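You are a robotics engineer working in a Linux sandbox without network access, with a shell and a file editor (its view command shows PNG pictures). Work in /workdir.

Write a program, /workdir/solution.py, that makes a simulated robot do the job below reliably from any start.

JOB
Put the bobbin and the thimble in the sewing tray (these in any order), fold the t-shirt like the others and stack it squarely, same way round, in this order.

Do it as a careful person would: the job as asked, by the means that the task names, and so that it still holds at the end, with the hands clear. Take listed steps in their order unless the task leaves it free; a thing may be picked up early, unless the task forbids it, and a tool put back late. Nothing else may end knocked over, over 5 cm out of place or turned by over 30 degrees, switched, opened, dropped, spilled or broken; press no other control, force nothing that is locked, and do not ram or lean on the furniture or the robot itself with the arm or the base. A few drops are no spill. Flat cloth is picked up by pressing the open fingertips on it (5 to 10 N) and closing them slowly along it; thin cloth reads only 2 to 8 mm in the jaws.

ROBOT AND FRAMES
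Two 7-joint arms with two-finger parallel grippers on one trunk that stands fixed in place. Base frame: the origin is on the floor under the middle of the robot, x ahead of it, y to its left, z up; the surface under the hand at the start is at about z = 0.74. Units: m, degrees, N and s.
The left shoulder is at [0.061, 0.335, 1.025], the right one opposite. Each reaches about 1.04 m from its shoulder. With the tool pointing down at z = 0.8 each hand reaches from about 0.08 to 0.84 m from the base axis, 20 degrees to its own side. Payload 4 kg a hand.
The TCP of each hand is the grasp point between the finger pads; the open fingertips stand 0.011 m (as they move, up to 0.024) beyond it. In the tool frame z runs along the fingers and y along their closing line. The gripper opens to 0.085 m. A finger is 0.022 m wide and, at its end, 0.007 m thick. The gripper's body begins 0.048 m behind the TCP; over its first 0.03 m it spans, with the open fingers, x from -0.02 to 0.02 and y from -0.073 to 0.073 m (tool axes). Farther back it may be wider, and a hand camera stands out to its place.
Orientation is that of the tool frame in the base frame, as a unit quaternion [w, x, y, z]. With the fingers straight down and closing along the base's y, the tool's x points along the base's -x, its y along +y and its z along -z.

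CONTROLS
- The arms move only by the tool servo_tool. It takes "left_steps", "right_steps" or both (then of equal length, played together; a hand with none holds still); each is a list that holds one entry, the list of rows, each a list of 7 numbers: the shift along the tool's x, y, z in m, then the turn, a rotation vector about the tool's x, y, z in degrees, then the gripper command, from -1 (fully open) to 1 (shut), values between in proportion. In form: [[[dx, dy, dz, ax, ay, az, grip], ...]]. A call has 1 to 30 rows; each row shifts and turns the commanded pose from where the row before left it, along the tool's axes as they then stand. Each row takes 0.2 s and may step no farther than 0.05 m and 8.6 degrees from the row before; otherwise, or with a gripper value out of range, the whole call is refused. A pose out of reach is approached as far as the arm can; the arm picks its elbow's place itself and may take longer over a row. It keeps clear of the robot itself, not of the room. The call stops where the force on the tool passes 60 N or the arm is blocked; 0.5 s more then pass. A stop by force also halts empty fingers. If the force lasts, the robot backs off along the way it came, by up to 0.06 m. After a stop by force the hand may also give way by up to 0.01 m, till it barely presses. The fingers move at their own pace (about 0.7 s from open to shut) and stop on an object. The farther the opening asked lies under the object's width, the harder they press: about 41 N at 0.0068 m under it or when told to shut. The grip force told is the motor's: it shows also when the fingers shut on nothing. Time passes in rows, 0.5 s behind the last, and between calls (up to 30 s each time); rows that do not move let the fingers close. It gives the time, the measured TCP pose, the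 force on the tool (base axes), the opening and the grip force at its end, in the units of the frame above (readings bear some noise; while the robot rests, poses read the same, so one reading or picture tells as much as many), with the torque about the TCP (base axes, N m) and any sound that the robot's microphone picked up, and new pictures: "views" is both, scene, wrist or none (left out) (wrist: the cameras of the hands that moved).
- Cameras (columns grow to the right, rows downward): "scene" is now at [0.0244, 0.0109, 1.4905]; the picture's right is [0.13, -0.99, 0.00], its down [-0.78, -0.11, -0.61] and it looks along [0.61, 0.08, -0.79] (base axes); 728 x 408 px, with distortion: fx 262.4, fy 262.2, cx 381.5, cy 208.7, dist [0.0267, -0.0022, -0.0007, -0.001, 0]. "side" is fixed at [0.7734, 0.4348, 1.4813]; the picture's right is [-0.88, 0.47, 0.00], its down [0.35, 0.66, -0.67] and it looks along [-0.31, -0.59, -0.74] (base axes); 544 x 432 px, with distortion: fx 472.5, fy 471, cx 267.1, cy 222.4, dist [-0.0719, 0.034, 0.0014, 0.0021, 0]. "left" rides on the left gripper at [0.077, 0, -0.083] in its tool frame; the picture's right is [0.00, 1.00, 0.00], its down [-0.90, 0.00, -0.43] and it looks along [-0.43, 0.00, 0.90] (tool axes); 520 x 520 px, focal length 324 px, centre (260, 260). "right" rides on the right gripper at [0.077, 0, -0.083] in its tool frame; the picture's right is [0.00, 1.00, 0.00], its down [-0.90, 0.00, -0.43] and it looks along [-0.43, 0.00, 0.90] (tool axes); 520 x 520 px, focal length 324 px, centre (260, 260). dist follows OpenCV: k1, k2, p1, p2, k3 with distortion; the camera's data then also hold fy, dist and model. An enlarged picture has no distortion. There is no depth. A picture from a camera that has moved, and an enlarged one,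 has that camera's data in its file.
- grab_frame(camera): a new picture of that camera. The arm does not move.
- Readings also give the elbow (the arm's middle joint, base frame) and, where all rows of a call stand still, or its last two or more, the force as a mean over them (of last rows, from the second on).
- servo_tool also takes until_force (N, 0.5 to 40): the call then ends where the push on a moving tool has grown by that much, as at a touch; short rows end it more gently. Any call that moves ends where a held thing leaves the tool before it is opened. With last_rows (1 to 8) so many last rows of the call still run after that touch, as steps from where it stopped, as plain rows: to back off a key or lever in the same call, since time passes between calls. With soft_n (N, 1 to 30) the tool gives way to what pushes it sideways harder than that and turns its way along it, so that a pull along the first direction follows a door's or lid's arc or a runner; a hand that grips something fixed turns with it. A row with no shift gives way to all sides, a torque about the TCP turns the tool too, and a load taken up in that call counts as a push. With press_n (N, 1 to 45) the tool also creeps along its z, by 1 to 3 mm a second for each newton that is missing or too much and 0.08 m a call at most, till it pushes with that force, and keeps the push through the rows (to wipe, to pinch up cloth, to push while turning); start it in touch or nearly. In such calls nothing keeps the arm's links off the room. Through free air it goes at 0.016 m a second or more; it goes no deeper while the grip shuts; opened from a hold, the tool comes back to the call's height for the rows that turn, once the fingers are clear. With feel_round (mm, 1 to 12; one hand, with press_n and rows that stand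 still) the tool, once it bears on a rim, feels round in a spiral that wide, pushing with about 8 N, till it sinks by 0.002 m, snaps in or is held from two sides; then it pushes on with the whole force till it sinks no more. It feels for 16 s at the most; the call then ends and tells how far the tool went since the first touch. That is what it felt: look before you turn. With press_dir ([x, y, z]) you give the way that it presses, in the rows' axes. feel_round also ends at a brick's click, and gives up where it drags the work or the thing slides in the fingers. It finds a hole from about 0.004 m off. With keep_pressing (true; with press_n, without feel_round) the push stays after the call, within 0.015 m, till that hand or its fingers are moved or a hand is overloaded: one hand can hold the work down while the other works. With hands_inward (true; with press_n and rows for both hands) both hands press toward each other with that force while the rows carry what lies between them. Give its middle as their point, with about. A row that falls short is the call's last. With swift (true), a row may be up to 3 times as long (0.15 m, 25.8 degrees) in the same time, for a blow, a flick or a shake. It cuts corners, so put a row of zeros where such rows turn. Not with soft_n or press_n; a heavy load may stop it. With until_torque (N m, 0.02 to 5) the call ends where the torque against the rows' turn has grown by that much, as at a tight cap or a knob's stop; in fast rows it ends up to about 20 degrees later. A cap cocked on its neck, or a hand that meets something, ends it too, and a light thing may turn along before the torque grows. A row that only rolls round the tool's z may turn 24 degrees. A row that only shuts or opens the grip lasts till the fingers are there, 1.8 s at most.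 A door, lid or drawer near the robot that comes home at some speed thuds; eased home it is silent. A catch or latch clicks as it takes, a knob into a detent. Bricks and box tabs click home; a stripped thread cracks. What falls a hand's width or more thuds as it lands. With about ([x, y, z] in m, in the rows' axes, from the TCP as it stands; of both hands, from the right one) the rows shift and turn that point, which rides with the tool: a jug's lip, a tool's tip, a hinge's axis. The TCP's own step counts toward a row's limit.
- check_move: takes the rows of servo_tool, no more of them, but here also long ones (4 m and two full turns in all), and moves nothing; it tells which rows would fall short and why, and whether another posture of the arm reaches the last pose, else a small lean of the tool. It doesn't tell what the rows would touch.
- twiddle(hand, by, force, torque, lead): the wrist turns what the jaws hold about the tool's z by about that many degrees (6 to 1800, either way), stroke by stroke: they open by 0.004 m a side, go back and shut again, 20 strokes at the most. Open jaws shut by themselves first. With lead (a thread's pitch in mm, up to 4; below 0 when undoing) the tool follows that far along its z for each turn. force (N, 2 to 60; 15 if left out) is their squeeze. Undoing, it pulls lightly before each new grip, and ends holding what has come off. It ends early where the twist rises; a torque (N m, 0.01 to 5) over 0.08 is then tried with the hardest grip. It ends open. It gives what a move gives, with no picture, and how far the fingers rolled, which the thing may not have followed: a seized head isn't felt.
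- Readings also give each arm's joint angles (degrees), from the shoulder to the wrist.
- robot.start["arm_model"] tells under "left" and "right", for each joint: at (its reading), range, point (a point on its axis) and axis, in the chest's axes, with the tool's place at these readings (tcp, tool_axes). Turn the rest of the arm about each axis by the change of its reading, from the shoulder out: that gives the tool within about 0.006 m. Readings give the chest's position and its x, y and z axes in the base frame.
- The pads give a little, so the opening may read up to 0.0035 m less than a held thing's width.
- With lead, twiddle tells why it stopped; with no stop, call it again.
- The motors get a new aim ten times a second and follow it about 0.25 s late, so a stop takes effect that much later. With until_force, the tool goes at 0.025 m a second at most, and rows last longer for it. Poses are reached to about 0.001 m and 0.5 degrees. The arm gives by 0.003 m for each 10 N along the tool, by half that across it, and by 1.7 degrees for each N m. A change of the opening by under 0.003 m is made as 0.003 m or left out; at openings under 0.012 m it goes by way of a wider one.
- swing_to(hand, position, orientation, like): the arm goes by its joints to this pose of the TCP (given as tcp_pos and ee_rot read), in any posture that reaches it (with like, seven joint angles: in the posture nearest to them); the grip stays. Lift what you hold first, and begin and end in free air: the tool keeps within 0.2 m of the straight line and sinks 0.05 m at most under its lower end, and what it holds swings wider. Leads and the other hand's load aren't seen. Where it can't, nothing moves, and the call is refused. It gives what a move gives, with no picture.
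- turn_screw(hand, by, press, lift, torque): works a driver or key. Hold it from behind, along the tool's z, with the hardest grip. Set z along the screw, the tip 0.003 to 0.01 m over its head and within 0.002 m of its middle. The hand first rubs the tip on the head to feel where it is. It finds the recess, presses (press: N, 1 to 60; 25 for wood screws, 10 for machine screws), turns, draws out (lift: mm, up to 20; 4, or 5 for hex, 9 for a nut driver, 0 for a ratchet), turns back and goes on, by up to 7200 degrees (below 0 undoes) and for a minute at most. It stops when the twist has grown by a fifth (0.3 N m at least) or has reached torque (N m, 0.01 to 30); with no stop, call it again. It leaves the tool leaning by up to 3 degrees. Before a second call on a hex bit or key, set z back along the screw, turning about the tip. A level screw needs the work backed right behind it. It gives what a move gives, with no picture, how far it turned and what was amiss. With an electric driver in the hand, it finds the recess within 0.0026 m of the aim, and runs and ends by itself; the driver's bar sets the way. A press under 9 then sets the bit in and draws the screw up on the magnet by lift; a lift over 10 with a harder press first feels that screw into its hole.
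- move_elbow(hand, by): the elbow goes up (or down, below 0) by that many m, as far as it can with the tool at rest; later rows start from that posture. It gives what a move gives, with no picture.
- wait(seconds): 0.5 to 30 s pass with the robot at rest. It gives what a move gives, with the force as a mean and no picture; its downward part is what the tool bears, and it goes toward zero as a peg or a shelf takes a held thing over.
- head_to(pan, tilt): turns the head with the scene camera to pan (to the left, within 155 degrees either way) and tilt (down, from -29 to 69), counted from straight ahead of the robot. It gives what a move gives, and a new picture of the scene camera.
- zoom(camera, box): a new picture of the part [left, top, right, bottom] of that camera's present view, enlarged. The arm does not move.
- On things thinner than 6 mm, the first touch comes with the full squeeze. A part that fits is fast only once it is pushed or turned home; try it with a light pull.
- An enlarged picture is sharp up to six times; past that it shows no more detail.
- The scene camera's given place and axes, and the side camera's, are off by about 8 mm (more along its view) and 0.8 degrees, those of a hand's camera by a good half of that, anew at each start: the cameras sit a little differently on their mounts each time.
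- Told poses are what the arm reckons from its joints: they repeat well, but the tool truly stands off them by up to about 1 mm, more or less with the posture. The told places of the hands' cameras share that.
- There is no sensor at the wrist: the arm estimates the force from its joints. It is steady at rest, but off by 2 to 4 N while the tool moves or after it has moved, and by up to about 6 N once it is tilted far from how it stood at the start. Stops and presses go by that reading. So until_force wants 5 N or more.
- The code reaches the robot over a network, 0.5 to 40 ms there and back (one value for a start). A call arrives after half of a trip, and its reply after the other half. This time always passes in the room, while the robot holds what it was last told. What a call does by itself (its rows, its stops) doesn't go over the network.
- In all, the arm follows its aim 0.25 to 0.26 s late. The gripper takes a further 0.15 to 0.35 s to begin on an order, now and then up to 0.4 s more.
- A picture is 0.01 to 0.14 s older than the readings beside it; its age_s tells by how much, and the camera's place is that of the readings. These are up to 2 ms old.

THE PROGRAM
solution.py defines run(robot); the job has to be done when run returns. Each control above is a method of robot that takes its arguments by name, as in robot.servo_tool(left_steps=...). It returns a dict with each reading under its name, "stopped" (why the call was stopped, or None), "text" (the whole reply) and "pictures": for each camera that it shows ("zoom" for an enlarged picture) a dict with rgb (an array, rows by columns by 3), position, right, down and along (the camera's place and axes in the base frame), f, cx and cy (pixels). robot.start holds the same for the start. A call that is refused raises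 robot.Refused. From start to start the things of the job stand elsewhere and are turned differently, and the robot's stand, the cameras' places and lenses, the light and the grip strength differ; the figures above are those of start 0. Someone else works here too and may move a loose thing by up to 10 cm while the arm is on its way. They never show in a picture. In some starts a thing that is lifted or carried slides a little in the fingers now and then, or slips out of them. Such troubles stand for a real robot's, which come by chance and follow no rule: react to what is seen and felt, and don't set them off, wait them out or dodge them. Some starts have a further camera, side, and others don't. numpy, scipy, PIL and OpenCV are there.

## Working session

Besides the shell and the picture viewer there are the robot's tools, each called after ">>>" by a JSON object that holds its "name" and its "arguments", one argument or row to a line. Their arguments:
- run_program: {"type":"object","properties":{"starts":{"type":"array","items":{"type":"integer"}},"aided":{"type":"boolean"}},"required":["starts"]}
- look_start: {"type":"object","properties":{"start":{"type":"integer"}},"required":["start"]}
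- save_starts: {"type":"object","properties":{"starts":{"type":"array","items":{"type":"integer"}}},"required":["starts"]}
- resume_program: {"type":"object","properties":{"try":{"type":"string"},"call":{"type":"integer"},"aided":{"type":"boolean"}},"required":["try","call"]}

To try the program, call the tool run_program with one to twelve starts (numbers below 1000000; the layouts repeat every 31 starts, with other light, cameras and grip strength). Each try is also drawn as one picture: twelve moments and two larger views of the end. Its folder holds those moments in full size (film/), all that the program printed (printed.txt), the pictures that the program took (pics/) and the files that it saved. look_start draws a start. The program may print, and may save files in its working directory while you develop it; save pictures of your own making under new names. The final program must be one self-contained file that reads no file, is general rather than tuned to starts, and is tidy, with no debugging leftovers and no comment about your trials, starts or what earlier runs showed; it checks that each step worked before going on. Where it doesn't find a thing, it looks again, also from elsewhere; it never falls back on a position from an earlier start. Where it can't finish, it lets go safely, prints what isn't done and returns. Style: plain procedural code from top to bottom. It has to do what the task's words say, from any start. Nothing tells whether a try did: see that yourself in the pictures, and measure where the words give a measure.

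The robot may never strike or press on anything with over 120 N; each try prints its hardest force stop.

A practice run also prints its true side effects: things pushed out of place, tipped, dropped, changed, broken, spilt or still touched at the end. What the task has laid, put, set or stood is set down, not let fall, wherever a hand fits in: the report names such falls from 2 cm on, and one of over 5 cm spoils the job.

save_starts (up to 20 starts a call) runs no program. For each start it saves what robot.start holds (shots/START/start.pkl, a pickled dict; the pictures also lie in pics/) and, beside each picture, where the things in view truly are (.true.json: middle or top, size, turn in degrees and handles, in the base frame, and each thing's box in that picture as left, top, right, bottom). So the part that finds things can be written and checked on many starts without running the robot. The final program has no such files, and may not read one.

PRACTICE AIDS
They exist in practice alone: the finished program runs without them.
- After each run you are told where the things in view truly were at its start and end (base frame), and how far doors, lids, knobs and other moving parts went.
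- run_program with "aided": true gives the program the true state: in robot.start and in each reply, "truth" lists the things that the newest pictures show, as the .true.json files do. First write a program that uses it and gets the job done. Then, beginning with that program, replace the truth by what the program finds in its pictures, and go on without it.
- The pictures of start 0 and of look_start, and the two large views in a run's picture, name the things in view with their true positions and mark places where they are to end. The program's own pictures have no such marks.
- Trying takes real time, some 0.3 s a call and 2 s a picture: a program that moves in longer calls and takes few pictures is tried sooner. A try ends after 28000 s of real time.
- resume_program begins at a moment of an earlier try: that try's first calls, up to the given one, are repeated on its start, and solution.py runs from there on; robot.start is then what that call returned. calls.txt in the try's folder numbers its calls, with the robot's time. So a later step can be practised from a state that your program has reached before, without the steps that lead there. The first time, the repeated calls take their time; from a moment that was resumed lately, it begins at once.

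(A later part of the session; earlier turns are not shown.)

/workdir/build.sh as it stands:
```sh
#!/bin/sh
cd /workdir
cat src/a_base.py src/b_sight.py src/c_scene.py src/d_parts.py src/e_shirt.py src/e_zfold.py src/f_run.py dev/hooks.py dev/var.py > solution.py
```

```bash
cd /workdir && cat src/e_zfold.py
```

```text
# ---------------------------------------------------------------- folding

SCOOP_LEAN = 55.0            # how far the hand leans to slide a finger under the folded shirt


def pat(robot, pats, height):
    """Presses the cloth down to that height with the open fingertips. Each pat is a place, the direction of the line
    through both fingers and their opening."""
    routes = []
    for hand in sorted(HANDS, key=lambda h: norm(pats[0][0] - shoulder(h))):
        keys = [key(place, height + up, direction + 90, give) for place, direction, _ in pats
                for up, give in ((0.045, FIRM), (0, PINCH), (0.045, FIRM))]
        routes.append(plan({hand: [(0, [raised(keys[0], 0.05)] + keys + [raised(keys[-1], 0.05)])]}))
        if routes[-1][0] < 10:
            break
    route = min(routes, key=lambda route: route[0])
    trace("pat", route[0], route[3])  #D
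    if route[0] >= UNSAFE:
        return
    (hand, way), = set_out(robot, route).items()
    for i, (_, _, width) in enumerate(pats):
        above, down, up = way[3 * i + 1:3 * i + 4]
        down[2] += tip_beyond_tcp(width) - TIP + 0.011 * np.sin(np.radians(norm(down[4:])))
        state["grip"][hand] = grip_for(width)
        glide(robot, {hand: [above, raised(down, 0.015)]}, 0.02)
        glide(robot, {hand: [raised(down, -0.004)]}, 0.005, until_force=T("patn", 9))
        glide(robot, {hand: [up]})
    glide(robot, {hand: way[-1:]})


def fold_side(robot, lie, outline):
    """Folds the far side of the shirt, with its sleeve, onto the back."""
    corners, bites, starts = corners_of(outline), {}, {}
    # Where each corner can be taken: the direction of an edge, how far along it, the direction out of it, the hand's
    # twist during the fold, and a cost.
    edges = {"left": ((-126, 0.013, -35, T("ftw", 0), 0), (147, 0.013, 57, -T("ftw", 0), 8)),
             "right": ((90, 0.013, 0, 0, 0), (90, 0.033, 0, 0, 6), (180, 0.013, -90, 0, 15))}
    for hand, point in zip(HANDS, (SLEEVE_TIP, HEM_CORNER)):
        flat = placed(point, *lie)
        tip = min(corners, key=lambda c: norm(c[1] - flat) - 0.0002 * c[0])[1]
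        if norm(tip - flat) > 0.06:
            return False
        bites[hand] = [bite_at(outline, tip + inset * heading(lie[1] + along - 90), lie[1] + outward - 90, T("w1", 0.028))
                       for along, inset, outward, _, _ in edges[hand]]
        starts[hand] = [bite[0] + flat - tip for bite in bites[hand]]
    for lean in (45, 25):
        options = {hand: [] for hand in HANDS}
        for hand, away in zip(HANDS, (1, -1)):
            for bite, start, (*_, twist, cost) in zip(bites[hand], starts[hand], edges[hand]):
                keys = taking_keys(bite, hand == "left", away * heading(lie[1]), 0.004)
                yaw = keys[0][3]
                options[hand].append((cost + crowding(bite), keys + [key(start, 0.016, yaw, STEADY)] + folding_keys(hand, start, lie, 1, yaw, twist, lean)))
        route = plan(options)
        trace_route("side", route, bites)  #D
        if route[0] < UNSAFE:
            break
    spots = take_cloth(robot, route, bites)
    if spots is None:
        return False
    done = carry(robot, stretch_of(spots, 4, 9), 0.02)
    let_go(robot, HANDS, stretch_of(spots, 9) if done else None)
    return done


def widths_of(outline, lie, rows):
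    """Where the cloth ends on either side, at these distances up from the hem."""
    local = unplaced(outline, *lie)
    bands = [local[abs(local[:, 1] - row) < 0.005, 0] for row in rows]
    return np.array([(band.min(), band.max()) if len(band) else (0.0, 0.0) for band in bands])


def squared_up(outline, lie):
    """The lie that runs up the middle of a folded piece from its lower end, and the piece's length and width."""
    ups = unplaced(outline, *lie)[:, 1]
    rows = np.arange(ups.min() + 0.03, ups.max() - 0.035, 0.005)
    widths = widths_of(outline, lie, rows)
    slope, offset = np.polyfit(rows, widths.mean(1), 1)
    lie = placed((offset, 0), *lie), lie[1] - np.degrees(slope)
    local = unplaced(outline, *lie)
    ends = local[abs(abs(local[:, 0]) - 0.04) < 0.018, 1]
    low, high = np.median(ends[ends < rows.mean()]), np.percentile(ends[ends > rows.mean()], 75)
    return (placed((0, low), *lie), lie[1]), high - low, np.diff(widths).mean()


def fold_sides(robot, lie, outline):
    """Folds the shirt to a strip. Gives its lie and outline."""
    rim = along_edges(SHIRT)
    rim = rim[abs(rim[:, 0]) < 0.055]
    for _ in range(3):
        fold_side(robot, lie, outline)
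        outline, views = see_shirt(robot, placed(SHIRT_MIDDLE, *lie), lie[1], 0.4, 0.006)
        widths = widths_of(outline, lie, np.arange(0.02, 0.3, 0.045))
        trace_top("side1", views, outline, placed(rim, *lie), (lie, widths.T))  #D
        if widths.max() < 0.12:
            return lie, outline
    raise GiveUp("the shirt's side would not fold")


def plan_slide(lie, goal, length):
    """A way that presses open fingertips on the folded shirt and slides it to the goal; a strip takes both hands."""
    low, turned = 0.008 + tip_beyond_tcp(0.08) - TIP, wrap(goal[1] - lie[1])
    start, end = placed((0, length / 2), *lie), placed((0, length / 2), *goal)

    def options(along):
        stops = [(start + (end - start) * share + along * heading(lie[1] + turned * share), turned * share) for share in np.linspace(0, 1, 4)]
        steps = [(*stops[0], 0.13, LOOSE)] + [(*stop, 0.0, (20, 22, 2.5)) for stop in stops] + [(*stops[-1], 0.12, LOOSE)]
        return [(abs(more) / 20, [key(place, low + up, lie[1] + more + angle, give) for place, angle, up, give in steps]) for more in (0, 45, -45, 90)]

    if length > 0.25:
        return plan({"left": options(0.085), "right": options(-0.085)})
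    return min((plan({hand: options(0.0)}) for hand in HANDS), key=lambda route: route[0])


def slide(robot, route):
    spots = set_out(robot, route)
    hold_still(robot, {hand: 0.08 for hand in spots})
    glide(robot, {hand: [raised(way[1], 0.035)] for hand, way in spots.items()})
    for hand, way in spots.items():
        glide(robot, {hand: [raised(way[1], -0.012)]}, 0.005, until_force=6)
        rise = 0.011 * np.sin(np.radians(norm(way[1:5, 4:])))
        way[1:5, 2] = here(hand)[2] + rise - rise[0]
    glide(robot, stretch_of(spots, 2, 5), 0.012, press_n=6)
    trace("slid", [here(hand) - way[4] for hand, way in spots.items()])  #D
    glide(robot, {hand: [raised(here(hand), 0.04), way[5]] for hand, way in spots.items()})


def scooping_lack(folds, angle):
    """By how much the right arm lacks room to come in low at each of these places, heading that way."""
    ends = np.array([spot(fold, 0.03, angle - 270, SCOOP_LEAN * heading(angle)) for fold in folds])
    first, joints = easy_pose("right", ends[len(ends) // 2])
    figures = margins("right", joints, between(np.broadcast_to(first, ends.shape), ends, 5))[0][:, -1]
    return np.maximum(1.5 - figures, 0).sum(1)


def better_lies(lie, length):
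    """Lies to which the strip or the folded shirt can be slid and where the hands have room to go on, the best first."""
    start = placed((0, length / 2), *lie)
    grid = grid_round(start, 0.27, 0.015).reshape(-1, 2)
    grid = grid[free_room(grid) > 0.08]
    rim, fits = along_edges(np.array([(1, 1), (-1, 1), (-1, -1), (1, -1)]) * [0.078, length / 2], 0.025), []
    first = min(free_room(placed(rim, start, lie[1])).min() - 0.004, 0.005)
    for angle in state["table"][0] + np.arange(30, 145, 8.0):
        turned = wrap(angle - lie[1])
        room = np.min([free_room(placed(rim, (start + (grid - start) * share)[:, None], lie[1] + turned * share)).min(1) - need
                       for share, need in ((0.25, first), (0.5, first), (0.75, first), (1, 0.01))], 0)
        centres = grid[room >= 0]
        if not len(centres):
            continue
        ends = centres - length / 2 * heading(angle)
        cost = 2 * scooping_lack(ends + (length - 0.17) * heading(angle), angle)
        if length > 0.25:
            cost = np.minimum(cost, 3)
            for hand, side in zip(HANDS, (-1, 1)):
                corner = placed((side * 0.06, 0), ends, angle)
                cost += 60 * np.maximum(norm(corner - shoulder(hand)) - 0.7, 0) + 400 * np.maximum(0.025 - free_room(corner - 0.01 * heading(angle)), 0)
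        cost += norm(centres - start) / 0.1 + abs(turned) / 40
        fits.append((cost.min(), ends[cost.argmin()], angle))
    return [fit[1:] for fit in sorted(fits, key=lambda fit: fit[0])[:4]]


def see_folded(robot, lie, length):
    """Looks at the strip or the folded shirt. Gives its lie, from its lower end to its collar, its length and outline."""
    outline, views = see_shirt(robot, placed((0, length / 2), *lie), lie[1], 0.4 if length > 0.25 else 0.33, 0.006 if length > 0.25 else 0.013)
    lie, length, width = squared_up(outline, lie)
    trace_top("strip" if length > 0.25 else "bundle", views, outline, [lie[0]], lie, length, width)  #D
    return lie, length, outline


def make_room(robot, planner, lie, length, outline, fair):
    """Plans the next step, and first slides the shirt to a better place if the step's cost here is more than fair.
    Gives the plan and the shirt's lie."""
    work = planner(lie, length, outline)
    if work[0][0] > fair:
        trace_route("first", work[0])  #D
        best = work[0][0] - 3, None, None
        for goal in better_lies(lie, length):
            cost = planner(goal, length, placed(unplaced(outline, *lie), *goal))[0][0]
            route = plan_slide(lie, goal, length) if cost < best[0] else None
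            trace("goal", cost, goal, route and route[0])  #D
            if route and route[0] < UNSAFE and cost + route[0] / 10 < best[0]:
                best = cost + route[0] / 10, goal, route
            if best[0] < fair:
                break
        _, goal, route = best
        if route:
            trace_route("slide", route)  #D
            slide(robot, route)
            lie, length, outline = see_folded(robot, goal, length)
            work = planner(lie, length, outline)
    return work, lie


def plan_hem(lie, length, outline):
    """A way that takes the hem with both hands and lays it below the collar. Also gives the bites."""
    up = heading(lie[1])
    options, bites = {}, {}
    for hand, side in zip(HANDS, (-1, 1)):
        edge = abs(widths_of(outline, lie, [0.02])[0, (side + 1) // 2])
        bites[hand] = [bite_at(outline, placed((side * across, along), *lie), lie[1] + 180 + side * turned, T("w2", 0.03))
                       for across, along, turned in ((edge - T("hin", 0.021), 0, 0), (edge - 0.012, 0.004, 40))]
        options[hand] = []
        for cost, bite in zip(T("hemcost", (0, 5)), bites[hand]):
            keys = taking_keys(bite, hand == "left", side * heading(lie[1] - 90), 0.008)
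            across, along = unplaced(bite[0], *lie)
            start, end = bite[0], placed((across, length - T("short", 0.02) - along), *lie)
            yaw, lean = keys[0][3], -35 * up
            keys += [key(start + (end - start) * share, height, yaw, STEADY, part * lean)
                     for share, height, part in ((0.2, 0.068, 0), (0.5, 0.11, 0.3), (0.82, 0.08, 0.8), (1, 0.026, 1))]
            options[hand].append((cost + crowding(bite), keys + leaving_keys(keys[-1], 0.02 * up)))
    return plan(options), bites


def fold_hem(robot, lie, outline):
    """Folds the strip's lower half up over its upper half. Gives the lie, length and outline of the folded shirt."""
    lie, length, _ = squared_up(outline, lie)
    for _ in range(3):
        (route, bites), lie = make_room(robot, plan_hem, lie, length, outline, T("fair", 12))
        trace_route("hem", route, bites)  #D
        spots = take_cloth(robot, route, bites)
        if spots is not None:
            done = carry(robot, stretch_of(spots, 4, 8), 0.025)
            let_go(robot, HANDS, stretch_of(spots, 8) if done else None)
            lie, length = (placed((0, length - 0.17), *lie), lie[1]), 0.17
        lie, length, outline = see_folded(robot, lie, length)
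        if length < 0.21:
            return lie, length, outline
    raise GiveUp("the shirt's hem would not fold")


# ---------------------------------------------------------------- stacking

def plan_stacking(lie, length, outline):
    """A way that slides one finger under the fold, lifts the shirt by it and lays it, turned over, on the pile."""
    centre, angle, size = state["pile"]
    up, forward = heading(lie[1]), heading(angle)
    yaw, turned = lie[1] + 90, wrap(angle - lie[1] - 178)
    under, tilt = T("under", 0.03), SCOOP_LEAN
    held = under + 0.011
    hang = length - held + 0.015
    ahead, above = 0.025 * np.cos(np.radians(tilt)), 0.027 * np.sin(np.radians(tilt)) - 0.001
    keys = [key(lie[0] + (along + ahead) * up, height + above, yaw, give, part * tilt * up)
            for along, height, give, part in ((-0.012, 0.08, FIRM, 0.8), (-0.012, 0.006, (1, 2, 2), 1), (under, 0, (1, 2, 2), 1))]
    over = lie[0] + (length - 0.03) * up
    land, end, low = size[0] / 2 + T("land", 0.017), held - length / 2 + T("end", 0.005), T("low3", 0.028)
    keys += [key(lie[0] + (held + 0.025) * up, 0.085, yaw, LOOSE, tilt / 2 * up), key(over, hang + 0.015, yaw, LOOSE)]
    keys += [key(over + (centre + land * forward - over) * share, hang + 0.075, yaw + turned * share, FREE) for share in (0.2, 0.6)]
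    lay = [(land, hang + 0.03, 0), (land - 0.005, hang - 0.005, 0.1)]
    lay += [(land + (end - land) * np.sin(a), low + (hang - 0.005 - low) * np.cos(a) ** 1.2, a / 1.57) for a in np.radians([30, 60, 90])]
    routes = []
    for lean in T("lean3", (45, 28, 10)):
        laying = [key(centre + along * forward, PILE_HEIGHT + height, yaw + turned, (3, 5, 20), part * lean * forward) for along, height, part in lay]
        routes.append(plan({"right": [((45 - lean) / 10, keys + laying + leaving_keys(laying[-1], -(under + 0.01) * forward))]}))
        if routes[-1][0] < 8:
            break
    return min(routes, key=lambda route: route[0]), None


def scoop(robot, hand, way):
    """Feels for the table, slides the lower finger under the fold and shuts the hand. Tells whether it holds the shirt."""
    state["grip"][hand] = grip_for(0.04)
    glide(robot, {hand: way[1:2]}, 0.02)
    glide(robot, {hand: [raised(here(hand), -0.014)]}, 0.002, until_force=5)
    way[2, 2] = here(hand)[2] + 0.001
    glide(robot, {hand: way[2:3]}, 0.01)
    hold_still(robot, {hand: 0})
    trace("scooped", opening(hand), way[2])  #D
    return opening(hand) > 0.003


def stack(robot, lie, length, outline):
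    """Takes the folded shirt by its fold and lays it on the pile, front up."""
    for _ in range(3):
        (route, _), lie = make_room(robot, plan_stacking, lie, length, outline, 12)
        trace_route("stack", route)  #D
        (hand, way), = set_out(robot, route).items()
        if scoop(robot, hand, way):
            break
        let_go(robot, [hand], {hand: [way[1], way[0]]}, 0.04)
        lie, length, outline = see_folded(robot, lie, length)
    else:
        raise GiveUp("the folded shirt could not be picked up")
    if not carry(robot, {hand: way[3:8]}, 0.03):
        raise GiveUp("the folded shirt was lost on its way to the pile")
    hold_still(robot, {hand: 0}, 3)
    carry(robot, {hand: way[8:12]}, 0.02)
    let_go(robot, [hand], {hand: way[12:]}, 0.03)


def follow_pile(robot):
    """Looks whether the pile's top shirt still lies where it did, and notes its new place if not."""
    before = centre, angle, size = state["pile"]
    see_again(robot, "pile")
    moved, turned = state["pile"][0] - centre, wrap(state["pile"][1] - angle, 90)
    trace("pile moved", moved, turned)  #D
    state["pile"] = (centre + moved, angle + turned, size) if norm(moved) > 0.008 or abs(turned) > 5 else before
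    mark_obstacles()


def check_stack(robot):
    """Sees that the shirt lies squarely on the pile, front up."""
    centre, angle, size = state["pile"]
    views = [view for side in (-1, 1) for view in look(robot, centre, 0.34, None, 10 * side * heading(angle + 90))]
    top = find_pile(views, centre, 0.2, PILE_HEIGHT + 0.02) if views else None
    trace("check", top and (unplaced(top[0], centre, angle), wrap(top[1] - angle), top[2], size))  #D
    if not top or norm(top[0] - centre) > 0.025 or abs(wrap(top[1] - angle, 90)) > 15 or abs(top[2] - size).max() > 0.035:
        raise GiveUp("the shirt does not lie squarely on the pile")


def smooth(robot):
    """Pats the shirt on the pile flat, from its middle to its fold."""
    centre, angle, _ = state["pile"]
    pat(robot, [(centre + along * heading(angle), angle + 90, width) for along, width in T("pats", ((0.0, 0.08), (-0.035, 0.03), (-0.035, 0.085), (-0.062, 0.03), (-0.062, 0.085)))], PILE_HEIGHT + 0.002)
```

```bash
cd /workdir && cat dev/hooks.py dev/exp.py dev/xrun.py bx.sh tmp/xs.py tmp/g.py tmp/s.sh; tail -30 runs/047_start639/log.txt; ls runs/047_start639 runs/047_start639/* | head -80
```

```text
import time,os,sys,traceback,pickle
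DRY=os.environ.get('DRY')
LOG=sys.stdout if DRY else open('log.txt','w')
np.set_printoptions(precision=3,suppress=True,linewidth=220)
TUNE={}
def T(n,d): return TUNE.get(n,d)
def fmt(a):
    if isinstance(a,(float,np.floating)): return '%.4g'%a
    if isinstance(a,(list,tuple)): return '('+' '.join(fmt(x) for x in a)+')'
    return str(a).replace('\n','') if isinstance(a,np.ndarray) else str(a)
def trace(*a): print('%.0f'%state['now']['time'],*[fmt(x) for x in a],file=LOG,flush=True)
def thing(n,r=None):
    for t in (r or state['now']).get('truth',[]):
        if t['name']==n: return t
def trace_begin(robot):
    state['robot']=robot;state['t0']=time.time();state['n']=0;f=robot.start['pictures']['scene']['f']
    TUNE.update(variant(VAR.get(f,int(round(f*10))),f in VAR));trace('TUNE',TUNE)
def topview(v,c,r=0.26,res=0.001,h=0.006,marks=(),angle=0):
    g=grid_round((0,0),r,res)[::-1,::-1];g=c+g[...,:1]*heading(angle)+g[...,1:]*heading(angle+90)
    im=np.zeros(g.shape[:2]+(3,),np.uint8)
    for w in v[::-1]:
        p=project(w,at_height(g,h)).astype(np.float32);ok=np.isfinite(sample(w,'bright',at_height(g,h)))
        im[ok]=cv2.remap(w['rgb'][...,::-1].copy(),p[...,0],p[...,1],cv2.INTER_LINEAR)[ok]
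    for pts,col in marks:
        pts=np.atleast_2d(pts)
        for q in pts:
            x,y=(q-c)@heading(angle),(q-c)@heading(angle+90);cv2.circle(im,(int(round((r-y)/res)),int(round((r-x)/res))),0 if len(pts)>30 else 3,col,-1)
    return im
def dev_relief(views,c,r,res,angle=0,top=0.11):
    g=grid_round((0,0),r,res)[::-1,::-1];g=c+g[...,:1]*heading(angle)+g[...,1:]*heading(angle+90);L=np.arange(-0.002,top,0.002);S=[]
    for v in views:
        b=np.log(v['rgb'].astype(np.float32).sum(2)+20);v['fine']=np.where(np.isfinite(v['bright']),cv2.GaussianBlur(b,(0,0),0.8)-cv2.GaussianBlur(b,(0,0),4),np.nan).astype(np.float32)
    B=lambda x:cv2.GaussianBlur(x,(0,0),0.005/res)
    for l in L:
        p=[np.nan_to_num(sample(v,'fine',at_height(g,l))) for v in views]
        S.append(cv2.GaussianBlur(np.mean([B(a*b)/np.sqrt(B(a*a)*B(b*b)+1e-10) for a,b in itertools.combinations(p,2)],0),(0,0),1.5))
    return ndimage.median_filter(L[np.argmax(S,0)],5)
def heat(H,size): return cv2.resize(cv2.applyColorMap((np.clip(H/0.05,0,1)*255).astype(np.uint8),cv2.COLORMAP_TURBO),(size,size),interpolation=cv2.INTER_NEAREST)
def trace_survey(views):
    trace('mount',[np.r_[m[:3]*1000,np.degrees(m[3:])].round(1) for m in state['mount'].values()],'table',state['table'],[-o for n,o in state['walls']],'tray',state['tray'],'pile',state['pile'],'rest',[r[0] for r in state['rest'].values()])
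    if DRY: return
    pickle.dump(({k:v for k,v in state.items() if k not in('robot','clutter','now')},[{k:v[k] for k in('camera','position')} for v in views]),open('state.pkl','wb'))
    g,h=state['heights'];a=topview(views[::-1][2:]+views[-2:],state['middle'],0.8,0.003,0);cv2.imwrite('map.jpg',np.hstack([a,heat(h[::-1,::-1]/6,len(a))]))
def trace_top(tag,views,outline,marks,*more):
    t=thing('baby t-shirt');trace(tag,*more,'top',t and t['top_z'])
    if DRY: return
    c=(outline.max(0)+outline.min(0))/2;r=0.14 if tag in('heap','bundle') else 0.24;state['n']+=1
    a=topview(views,c,r,r/240,marks=[(outline[::2],(255,0,0)),(np.array(marks),(0,0,255))])
    cv2.imwrite('%s_%d.jpg'%(tag,state['n']),a);cv2.imwrite('%sH_%d.jpg'%(tag,state['n']),heat(H:=dev_relief(views,c,r,0.0015,top=0.07),len(a)))
    m=np.zeros(H.shape,np.uint8);cv2.fillPoly(m,[np.int32((r-(outline-c))[:,::-1]/0.0015)],1);trace('   relief',np.percentile(H[cv2.erode(m,np.ones((15,15)))>0],[5,50,90,99])*1000)
def trace_route(tag,route,bites=None):
    trace('route',tag,route[0],route[3],'real %.0f'%(time.time()-state['t0']),bites and [bites[h][route[3][h]][1] for h in bites])
    if route[0]>=UNSAFE or DRY and route[0]>15:
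        hs=list(route[1]);c=np.array([route[1][h] for h in hs]);n=legs_of(c,0.05,12);w=cut(c,n);f=safety({h:w[i][None] for i,h in enumerate(hs)},{**{h:state['rest'][h][1] for h in HANDS},**route[2]})[0][0]
        nm=[h[0]+'.'+x for h in hs for x in['reach']+['J%d'%j for j in range(1,8)]+['trunk','table','back','side'][:2+len(state['walls'])]+['clutter']];nm+=['arms']*99;leg=np.repeat(np.arange(1,len(n)+1),n)
        trace('worst',sorted({nm[j]:'%s %.1f@%d'%(nm[j],f[:,j].min(),leg[f[:,j].argmin()]) for j in np.argsort(-f.min(0)) if f[:,j].min()<0.2}.values()))
    for h,k in route[1].items(): trace('   ',h,' '.join('(%.0f,%.0f,%.0f)'%tuple(x[3:]) for x in k))
def trace_side(tag,lie):
    if DRY: return
    robot=state['robot'];c=(here('left')[:3]+here('right')[:3])/2-[0,0,0.17]
    for cam in('side','scene'):
        if cam not in robot.start['pictures']: continue
        v=view_of(robot.start,cam);u=project(v,c);h=0.24*v['lens'][0,0]/norm(c-v['position']);H,W=v['rgb'].shape[:2];h=min(h,H/2-1);u=np.clip(u,[h,h],[W-h,H-h])
        cv2.imwrite('%s_%s.jpg'%(tag,cam),robot.zoom(camera=cam,box=[int(u[0]-h),int(u[1]-h),int(u[0]+h),int(u[1]+h)])['pictures']['zoom']['rgb'][...,::-1])
def trace_end(robot,tag='end'):
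    c,a,size=state['pile'];vs=[]
    for d in(a+90,a-90): vs+=look(robot,c,0.33,None,10*heading(d),'right')
    t=thing('baby t-shirt');trace('END',t and {k:t[k] for k in t if k in('corners','top_z','neck')},'real %.0f'%(time.time()-state['t0']))
    if DRY: return
    box=along_edges(np.array([c+i*size[0]/2*heading(a)+j*size[1]/2*heading(a+90) for i,j in((1,1),(-1,1),(-1,-1),(1,-1))]),0.002)
    im=topview(vs[::-1],c,0.14,0.28/480,0.06,[(box,(255,0,0))],a);cv2.imwrite(tag+'.jpg',im);cv2.imwrite(tag+'H.jpg',heat(dev_relief(vs,c,0.14,0.0012,a)-0.04,len(im)))
JL=None if DRY else open('joints.txt','w')
def trace_note(r):
    if DRY: return
    print('%.1f'%r['time'],*[fmt(np.array(r[h+k],float).round(d)) for h in HANDS for k,d in(('_joint angles',0),('_tcp_pos',3),('_wrist_force',0),('_opening',4))],(r.get('stopped') or '')[:90],file=JL,flush=True)
    if r.get('stopped') and 'as much as was asked' not in r['stopped']: trace('STOP',r['stopped'][:110],*[np.array(r[h+'_joint angles']).round() for h in HANDS],*[np.array(r[h+'_wrist_force']).round() for h in HANDS])

def snap(robot,c,half=0.15):
    if DRY: return
    state['k']=state.get('k',0)+1
    for cam in('side','scene'):
        if cam not in robot.start['pictures']: continue
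        v=view_of(robot.start,cam);u=project(v,c);h=half*v['lens'][0,0]/((c-v['position'])@v['axes'][:,2]);H,W=v['rgb'].shape[:2];h=min(h,H/2-1);u=np.clip(u,[h,h],[W-h,H-h])
        cv2.imwrite('m%s%02d.jpg'%(cam,state['k']),cv2.resize(robot.zoom(camera=cam,box=[int(u[0]-h),int(u[1]-h),int(u[0]+h),int(u[1]+h)])['pictures']['zoom']['rgb'][...,::-1],(400,400),interpolation=cv2.INTER_AREA))
def filmed(robot,goals,step,at):
    if not T('film',0): return carry(robot,goals,step)
    first=0
    for k in at:
        ok=carry(robot,stretch_of(goals,first,k+1),step);first=k+1
        c=np.mean([here(h)[:3] for h in goals],0);c[2]=max(c[2]-0.06,0.78);snap(robot,c)
        if not ok: return ok
    return ok

def shot(robot,hand):
    if DRY or hand not in T('shots',()): return
    state['s']=state.get('s',0)+1
    cv2.imwrite('p%02d.jpg'%state['s'],robot.grab_frame(camera=hand)['pictures'][hand]['rgb'][220:480,130:390,::-1])
LOGDIR=[]
def resumed(robot):
    import re,glob
    f = robot.start['pictures']['scene']['f'] if 'scene' in robot.start['pictures'] else None
    best = None
    for d in glob.glob('/workdir/runs/%s_start*' % XT.get('run', '036')):
        for l in open(d + '/joints.txt'):
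            if abs(float(l.split()[0]) - robot.start['time']) < 0.11:
                q = np.array(re.findall(r'\[([^\]]*)\]', l)[0].split(), float)
                e = abs(q - robot.start['left_joint angles']).max() + abs(np.array(re.findall(r'\[([^\]]*)\]', l)[3].split(), float) - robot.start['right_joint angles']).max() + abs(float(l.split()[0]) - robot.start['time']) * 10
                if not best or e < best[0]: best = e, d
    d = best[1]; LOGDIR[:] = [d]
    L = open(d + '/log.txt').read()
    state.update(pickle.load(open(d + '/state.pkl', 'rb'))[0])
    state['grip'] = {h: -1.0 for h in HANDS}; note(robot.start); mark_obstacles()
    state['robot'] = robot; state['t0'] = time.time(); state['n'] = 0
    state['cams'] = {c: pickle.load(open(p, 'rb')) for c in () for p in ()}
    state['hasside'] = os.path.exists(d + '/pics/000_side.png')
    TUNE.update(XT); trace('TUNE', d, best[0], TUNE)
    m = [x for x in re.findall(r'(\d+) (?:flat|side-1|side1|strip|bundle) \(+\[([^\]]*)\] (\S+?)\)', L) if float(x[0]) < robot.start['time'] + 2]
    return (np.array(m[-1][1].split(), float), float(m[-1][2])) if m else None


def snap(robot, centre, half=0.2):
    state['k'] = state.get('k', 0) + 1
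    for cam in (['side'] if state['hasside'] else []) + ['scene']:
        if cam not in state['cams']:
            state['cams'][cam] = view_of(robot.grab_frame(camera=cam) | {q: state['now'][q] for q in ('left_joint angles', 'right_joint angles')}, cam)
        v = state['cams'][cam]; c = at_height(centre, 0.03); u = project(v, c); h = half * v['lens'][0, 0] / norm(c - v['position'])
        H, W = v['rgb'].shape[:2]; h = min(h, H / 2 - 1); u = np.clip(u, [h, h], [W - h, H - h])
        cv2.imwrite('m%s%02d.jpg' % (cam, state['k']), robot.zoom(camera=cam, box=[int(u[0] - h), int(u[1] - h), int(u[0] + h), int(u[1] + h)])['pictures']['zoom']['rgb'][..., ::-1])


def filming(robot, centre, half):
    global carry, let_go
    plain = carry
    def carry(robot, goals, step=0.03):
        snap(robot, centre, half)
        for k in range(len(next(iter(goals.values())))):
            ok = plain(robot, stretch_of(goals, k, k + 1), step); snap(robot, centre, half)
        return ok
    def let_go(robot, hands, onward=None, width=0.02):
        hold_still(robot, {hand: width for hand in hands}); snap(robot, centre, half)
        for k in range(len(next(iter(onward.values())))):
            glide(robot, stretch_of(onward, k, k + 1), 0.025); snap(robot, centre, half)
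        hold_still(robot, {hand: 0.06 for hand in hands})


def run(robot):
    try:
        resumed(robot)
        import re
        d=LOGDIR[0];m=re.findall(r'bundle \(\[(.*?)\] (\S+)\) (\S+)',open(d+'/log.txt').read())[-1]
        lie,length=(np.array(m[0].split(),float),float(m[1])),float(m[2])
        route,_=plan_stacking(lie,length,None);trace_route('stack',route)
        (hand, way), = set_out(robot, route).items()
        scoop(robot,hand,way)
        def sn():
            c=here(hand)[:3].copy();c[2]=max(c[2]-0.06,0.79);snap2(robot,c)
        if T('film',0):
            carry(robot,{hand:way[3:5]},0.03);sn();carry(robot,{hand:way[5:8]},0.03);sn()
            for k in range(8,len(way)-2): carry(robot,{hand:way[k:k+1]},0.02);sn()
        else:
            carry(robot,{hand:way[3:8]},0.03);hold_still(robot,{hand:0},3);carry(robot,{hand:way[8:-2]},0.02)
        let_go(robot, [hand], {hand: way[-2:]}, 0.03)
        snap2(robot,at_height(state['pile'][0],0.05))
        if T('film',0): trace_end(robot,'pre')
        smooth(robot);trace_end(robot);check_stack(robot)
    except Exception: trace(traceback.format_exc()); print("EXC")
def snap2(robot,c,half=0.13):
    state['k'] = state.get('k', 0) + 1
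    for cam in (['side'] if state['hasside'] else []) + ['scene']:
        if cam not in state['cams']:
            state['cams'][cam] = view_of(robot.grab_frame(camera=cam) | {q: state['now'][q] for q in ('left_joint angles', 'right_joint angles')}, cam)
        v = state['cams'][cam]; u = project(v, c); h = half * v['lens'][0, 0] / ((c - v['position'])@v['axes'][:,2])
        H, W = v['rgb'].shape[:2]; h = min(h, H / 2 - 1); u = np.clip(u, [h, h], [W - h, H - h])
        cv2.imwrite('m%s%02d.jpg' % (cam, state['k']), robot.zoom(camera=cam, box=[int(u[0] - h), int(u[1] - h), int(u[0] + h), int(u[1] + h)])['pictures']['zoom']['rgb'][..., ::-1])
#!/bin/sh
cd /workdir
./build.sh; cat dev/exp.py dev/xrun.py >> solution.py; echo "XT=$1" >> solution.py
import sys,glob,cv2,numpy as np
sz=int(sys.argv[1]);rows=[]
for r in sys.argv[3:]:
    d=glob.glob('/workdir/runs/%s_*'%r)[0]
    for group in sys.argv[2].split(';'):
        fs=[f for p in group.split(',') for f in sorted(glob.glob(d+'/'+p+'.jpg'))]
        if fs:
            im=np.hstack([cv2.resize(cv2.imread(f),(sz,sz),interpolation=cv2.INTER_AREA) for f in fs]);cv2.putText(im,r,(3,16),0,0.55,(255,255,255),1);rows.append(im)
W=max(r.shape[1] for r in rows);rows=[np.pad(r,((0,0),(0,W-r.shape[1]),(0,0))) for r in rows]
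n=max(1500//W,1);rows+=[rows[0]*0]*(-len(rows)%n) if len(rows)>n else [];n=min(n,len(rows))
cv2.imwrite('/workdir/tmp/a.png',np.vstack([np.hstack(rows[i:i+n]) for i in range(0,len(rows),n)]))
import sys; sys.path.insert(0,'/workdir/tmp')
from mont import *
import glob,re
# g.py run starts patterns size cols
sz=int(sys.argv[4]);ims=[];lab=[];pats=sys.argv[3].split(',')
runs=sorted(glob.glob(f'/workdir/runs/{sys.argv[1]}_*'),key=lambda r:int(r.split('start')[-1]))
if sys.argv[2]!='all': runs=[f'/workdir/runs/{sys.argv[1]}_start{s}' for s in sys.argv[2].split(',')]
for r in runs:
  for p in pats:
    for q in p.split('|'):
      fs=sorted(glob.glob(f'{r}/{q.rstrip("^")}.jpg'),key=lambda f:int(([0]+re.findall(r'(\d+)\.jpg',f))[-1]))
      if fs: break
    ims.append(cv2.resize(cv2.imread(fs[0 if q[-1]=='^' else -1]),(sz,sz),interpolation=cv2.INTER_AREA) if fs else np.zeros((sz,sz,3),np.uint8));lab.append(r.split('start')[-1] if p==pats[0] else '')
cv2.imwrite('/workdir/tmp/a.png',mont(ims,int(sys.argv[5]) if len(sys.argv)>5 else len(pats),None,lab))
for d in $(ls -d /workdir/runs/$1_start* | sort -t t -k3 -n); do echo "== ${d##*start} $(grep -m1 TUNE $d/log.txt | cut -d' ' -f3- | tr -d "' ")"; awk '$2=="pinch"{printf "%s%.1f ", substr($3,1,1), $(NF-1)*1000} $2=="route"{printf "[%s %.0f] ",$3,$4} $2=="scooped"{printf "sc%.1f ",$3*1000} $2=="STOP"||$2=="GIVEUP"||/Error/{printf "<%s> ", substr($0,1,100)} END{print ""}' $d/log.txt; grep -E "^[0-9]+ side-?1" $d/log.txt | sed -E 's/.*\[\[(.*)\]\].*/\1/; s/0\.//g; s/ +/ /g' | tr '\n' '|'; echo; done
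439 TUNE /workdir/runs/045_start644 37.3 {'run': '045', 'film': 1}
439 route stack 3.948 {'right': 0} real 0 None
439     right (-162,-14,42) (-162,-17,52) (-162,-17,52) (-162,-8,26) (-162,1,-0) (-147,1,0) (-116,0,0) (-85,0,0) (-85,4,0) (-85,14,1) (-85,25,1) (-85,19,1) (-85,18,1) (-86,30,5)
449 scooped 0.0072 [   0.519   -0.121    0.762 -162.     -16.992   52.308]
452 carry None (0.0067)
456 carry None (0.0065)
457 carry None (0.0065)
459 carry None (0.0065)
460 carry None (0.0065)
461 carry None (0.0065)
478 END None real 107
478 pat 0 {'right': 0}
505 END None real 179
510 pile [ 0.463 -0.434] 359 [0.138 0.153 0.138 0.153] [3.278 5.963 2.152 7.639] [-0.016  0.01 ]
510 check ([ 0.005 -0.155] -4 [0.153 0.138] [0.165 0.158])
510 Traceback (most recent call last):
  File "solution.py", line 1859, in run
    smooth(robot);trace_end(robot);check_stack(robot)
                                   ~~~~~~~~~~~^^^^^^^
  File "solution.py", line 1642, in check_stack
    raise GiveUp("the shirt does not lie squarely on the pile")
<run_path>.GiveUp: the shirt does not lie squarely on the pile

runs/047_start639/calls.txt
runs/047_start639/end.jpg
runs/047_start639/endH.jpg
runs/047_start639/film.png
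runs/047_start639/joints.txt
runs/047_start639/log.txt
runs/047_start639/mscene01.jpg
runs/047_start639/mscene02.jpg
runs/047_start639/mscene03.jpg
runs/047_start639/mscene04.jpg
runs/047_start639/mscene05.jpg
runs/047_start639/mscene06.jpg
runs/047_start639/mscene07.jpg
runs/047_start639/mside01.jpg
runs/047_start639/mside02.jpg
runs/047_start639/mside03.jpg
runs/047_start639/mside04.jpg
runs/047_start639/mside05.jpg
runs/047_start639/mside06.jpg
runs/047_start639/mside07.jpg
runs/047_start639/pre.jpg
runs/047_start639/preH.jpg
runs/047_start639/printed.txt
runs/047_start639/solution.py

runs/047_start639:
calls.txt
end.jpg
endH.jpg
film
film.png
joints.txt
log.txt
mscene01.jpg
mscene02.jpg
mscene03.jpg
mscene04.jpg
mscene05.jpg
mscene06.jpg
mscene07.jpg
mside01.jpg
mside02.jpg
mside03.jpg
mside04.jpg
mside05.jpg
mside06.jpg
mside07.jpg
pics
pre.jpg
preH.jpg
printed.txt
solution.py

runs/047_start639/film:
00_0s.png
01_36s.png
02_57s.png
03_94s.png
04_111s.png
05_146s.png
06_174s.png
07_227s.png
08_298s.png
09_374s.png
10_446s.png
11_510s.png

runs/047_start639/pics:
194_right.json
194_right.png
202_side.json
202_side.png
203_zoom.json
203_zoom.png
204_scene.json
204_scene.png
205_zoom.json
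205_zoom.png
207_zoom.json
207_zoom.png
```

```bash
cd /workdir && ls shots | tr '\n' ' '; echo; ls shots/646 shots/646/* | head -20; ls tmp/*.py | tr '\n' ' '; cat dry.sh; cat shots/646/pics/*scene.true.json | head -60
```

```text
0 1 10 11 117 12 13 14 148 15 16 17 179 18 19 2 20 21 210 22 23 24 241 25 26 27 272 28 29 3 30 303 334 365 4 5 55 6 646 7 700 701 702 703 704 705 706 707 708 709 710 711 712 713 714 715 716 717 718 8 86 9 
shots/646/start.pkl

shots/646:
pics
start.pkl

shots/646/pics:
000_left.json
000_left.png
000_left.true.json
000_right.json
000_right.png
000_right.true.json
000_scene.json
000_scene.png
000_scene.true.json
000_side.json
000_side.png
000_side.true.json
tmp/cal.py tmp/corner.py tmp/dome.py tmp/dry.py tmp/dry2.py tmp/dsum.py tmp/edge.py tmp/f.py tmp/final_solution.py tmp/g.py tmp/ik.py tmp/kin.py tmp/last.py tmp/mkvar.py tmp/mont.py tmp/near.py tmp/off.py tmp/pl.py tmp/seq.py tmp/sol_dry.py tmp/strip.py tmp/t1.py tmp/t10.py tmp/t11.py tmp/t12.py tmp/t13.py tmp/t2.py tmp/t20.py tmp/t21.py tmp/t28.py tmp/t3.py tmp/t30.py tmp/t31.py tmp/t4.py tmp/t40.py tmp/t41.py tmp/t42.py tmp/t43.py tmp/t44.py tmp/t45.py tmp/t5.py tmp/t6.py tmp/t7.py tmp/t8.py tmp/t9.py tmp/tab.py tmp/tab2.py tmp/up.py tmp/v.py tmp/x.py tmp/xs.py cd /workdir; ./build.sh; python3 tmp/dry.py 24 10 6 8 28 12 23 16 22 4 9 27 30 15 > tmp/d1.txt 2>&1 &
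python3 tmp/dry.py 0 1 2 3 5 7 11 13 17 18 19 20 21 25 26 29 > tmp/d2.txt 2>&1; wait
{"time_s": 0.0, "things": [{"name": "bobbin", "centre": [0.392, 0.112, 0.759], "size": [0.03, 0.03, 0.038], "yaw": 57.0, "tilt": 0, "foot_top_z": [0.74, 0.778], "box": [353, 233, 364, 247]}, {"name": "tee tray", "top": [0.532, 0.14, 0.744], "size": [0.124, 0.094], "yaw": 0.0}, {"name": "thimble", "centre": [0.526, 0.027, 0.751], "size": [0.02, 0.02, 0.023], "yaw": -56.0, "tilt": 0, "foot_top_z": [0.74, 0.763], "box": [385, 205, 390, 213]}, {"name": "baby t-shirt", "centre": [0.612, -0.066, 0.763], "corners": [[0.525, -0.133, 0.748], [0.682, -0.118, 0.742], [0.672, 0.003, 0.748], [0.563, 0.03, 0.743]], "top_z": 0.81, "own_corners": [[0.678, -0.099, 0.775], [0.531, -0.138, 0.742], [0.575, 0.024, 0.741], [0.693, -0.078, 0.767]], "lies_open": 0.25, "neck": [0.688, -0.094, 0.742], "box": [387, 172, 445, 213]}, {"name": "reel divider", "centre": [0.493, 0.29, 0.771], "size": [0.006, 0.044, 0.054], "yaw": 0.0, "tilt": 0, "foot_top_z": [0.744, 0.798], "box": [305, 202, 318, 212]}, {"name": "end cheek", "centre": [0.455, 0.275, 0.771], "size": [0.006, 0.074, 0.054], "yaw": 0.0, "tilt": 0, "foot_top_z": [0.744, 0.798], "box": [302, 212, 324, 222]}, {"name": "reel divider", "centre": [0.531, 0.29, 0.771], "size": [0.006, 0.044, 0.054], "yaw": 0.0, "tilt": 0, "foot_top_z": [0.744, 0.798], "box": [308, 193, 321, 203]}, {"name": "reel divider", "centre": [0.417, 0.29, 0.771], "size": [0.006, 0.044, 0.054], "yaw": 0.0, "tilt": 0, "foot_top_z": [0.744, 0.798], "box": [299, 222, 313, 231]}, {"name": "end cheek", "centre": [0.569, 0.275, 0.771], "size": [0.006, 0.074, 0.054], "yaw": 0.0, "tilt": 0, "foot_top_z": [0.744, 0.798], "box": [310, 184, 331, 195]}, {"name": "upright holder", "centre": [0.512, 0.29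, 0.747], "size": [0.224, 0.064, 0.014], "yaw": 0.0, "tilt": 0, "foot_top_z": [0.74, 0.754], "box": [296, 181, 329, 236]}, {"name": "reel divider", "centre": [0.607, 0.29, 0.771], "size": [0.006, 0.044, 0.054], "yaw": 0.0, "tilt": 0, "foot_top_z": [0.744, 0.798], "box": [313, 176, 325, 186]}, {"name": "sewing tray", "centre": [0.532, 0.14, 0.754], "size": [0.13, 0.1, 0.028], "yaw": 0.0, "tilt": 0, "foot_top_z": [0.74, 0.768], "box": [339, 187, 372, 222]}, {"name": "folded baby t-shirt", "centre": [0.504, -0.336, 0.77], "size": [0.163, 0.178, 0.02], "yaw": -52.0, "tilt": 0, "foot_top_z": [0.76, 0.78], "box": [466, 196, 529, 247]}, {"name": "folded baby t-shirt", "centre": [0.506, -0.329, 0.75], "size": [0.163, 0.178, 0.02], "yaw": -54.0, "tilt": 0, "foot_top_z": [0.738, 0.762], "box": [462, 201, 501, 249]}, {"name": "rod knob", "centre": [0.418, 0.475, 0.759], "size": [0.022, 0.022, 0.019], "yaw": -180.0, "tilt": 90, "foot_top_z": [0.747, 0.771], "box": [245, 221, 255, 227]}, {"name": "guide bar", "centre": [0.386, 0.475, 0.764], "size": [0.013, 0.013, 0.173], "yaw": -180.0, "tilt": 90, "foot_top_z": [0.756, 0.772], "box": [218, 227, 273, 236]}]}
```

```bash
cd /workdir && grep -h "mount" runs/04[345]_start*/log.txt | sed -E 's/.*table/table/; s/tray.*//' | head -40; cat tmp/mont.py
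```

```text
table (-0.2382 0.4022) (1.046 0.4897) 
table (0.2625 0.3022) (0.9462 0.4965) 
table (0.1882 0.1998) (0.8438 0.4943) 
table (-0.3868 0.4011) (1.045 0.5846) 
table (0.1049 0.3569) (0.9949 0.6435) 
table (0.2523 0.3033) (0.9453 0.4957) 
table (-0.2998 0.4035) (1.045 0.5377) 
table (-0.249 0.2545) (0.8945 0.5405) 
table (0.204 0.4062) (1.044 0.5966) 
table (-0.2195 0.3522) (0.9962 0.5403) 
table (-0.221 0.4559) (1.098 0.5916) 
table (-0.2473 0.3558) (0.9958 0.4901) 
table (-0.1979 0.1995) (0.8455 0.4918) 
table (-0.3308 0.2046) (0.8446 0.4878) 
table (-0.151 0.3517) (0.9957 0.7423) 
table (0.3042 0.3002) (0.9462 0.4987) 
table (0.2805 0.4046) (1.045 0.5978) 
table (0.3083 0.3048) (0.9468 0.5445) 
table (0.2755 0.2524) (0.8924 0.5464) 
table (0.2347 0.2527) (0.8947 0.5452) 
table (0.1404 0.2558) (0.8958 0.5423) 
table (-0.2146 0.4069) (1.047 0.59) 
table (-0.3122 0.404) (1.046 0.54) 
table (0.2452 0.3996) (1.046 0.4965) 
table (-0.151 0.3575) (0.9975 0.7424) 
table (0.1042 0.3025) (0.9465 0.4952) 
table (0.2805 0.4054) (1.045 0.5978) 
table (0.2755 0.2524) (0.8924 0.5464) 
table (0.2347 0.2491) (0.8951 0.5449) 
table (0.1404 0.2524) (0.8964 0.5452) 
table (0.1546 0.2517) (0.8957 0.5443) 
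table (-0.1363 0.4038) (1.046 0.4933) 
table (11.55 0.1576) (0.9236 0.1364) 
table (-0.12 0.4034) (1.047 0.4918) 
table (-0.2081 0.2563) (0.8983 0.6422) 
table (-0.2194 0.3002) (0.9442 0.4881) 
import cv2,numpy as np,sys,os
def mont(ims,cols,size=None,labels=None):
    out=[]
    for i,im in enumerate(ims):
        if size: im=cv2.resize(im,size,interpolation=cv2.INTER_AREA)
        im=im.copy()
        if im.ndim==2: im=cv2.cvtColor(im,cv2.COLOR_GRAY2BGR)
        if labels is not None:
            cv2.putText(im,str(labels[i]),(4,18),0,0.6,(0,0,0),3);cv2.putText(im,str(labels[i]),(4,18),0,0.6,(255,255,255),1)
        out.append(im)
    while len(out)%cols: out.append(np.zeros_like(out[0]))
    return np.vstack([np.hstack(out[i:i+cols]) for i in range(0,len(out),cols)])
```

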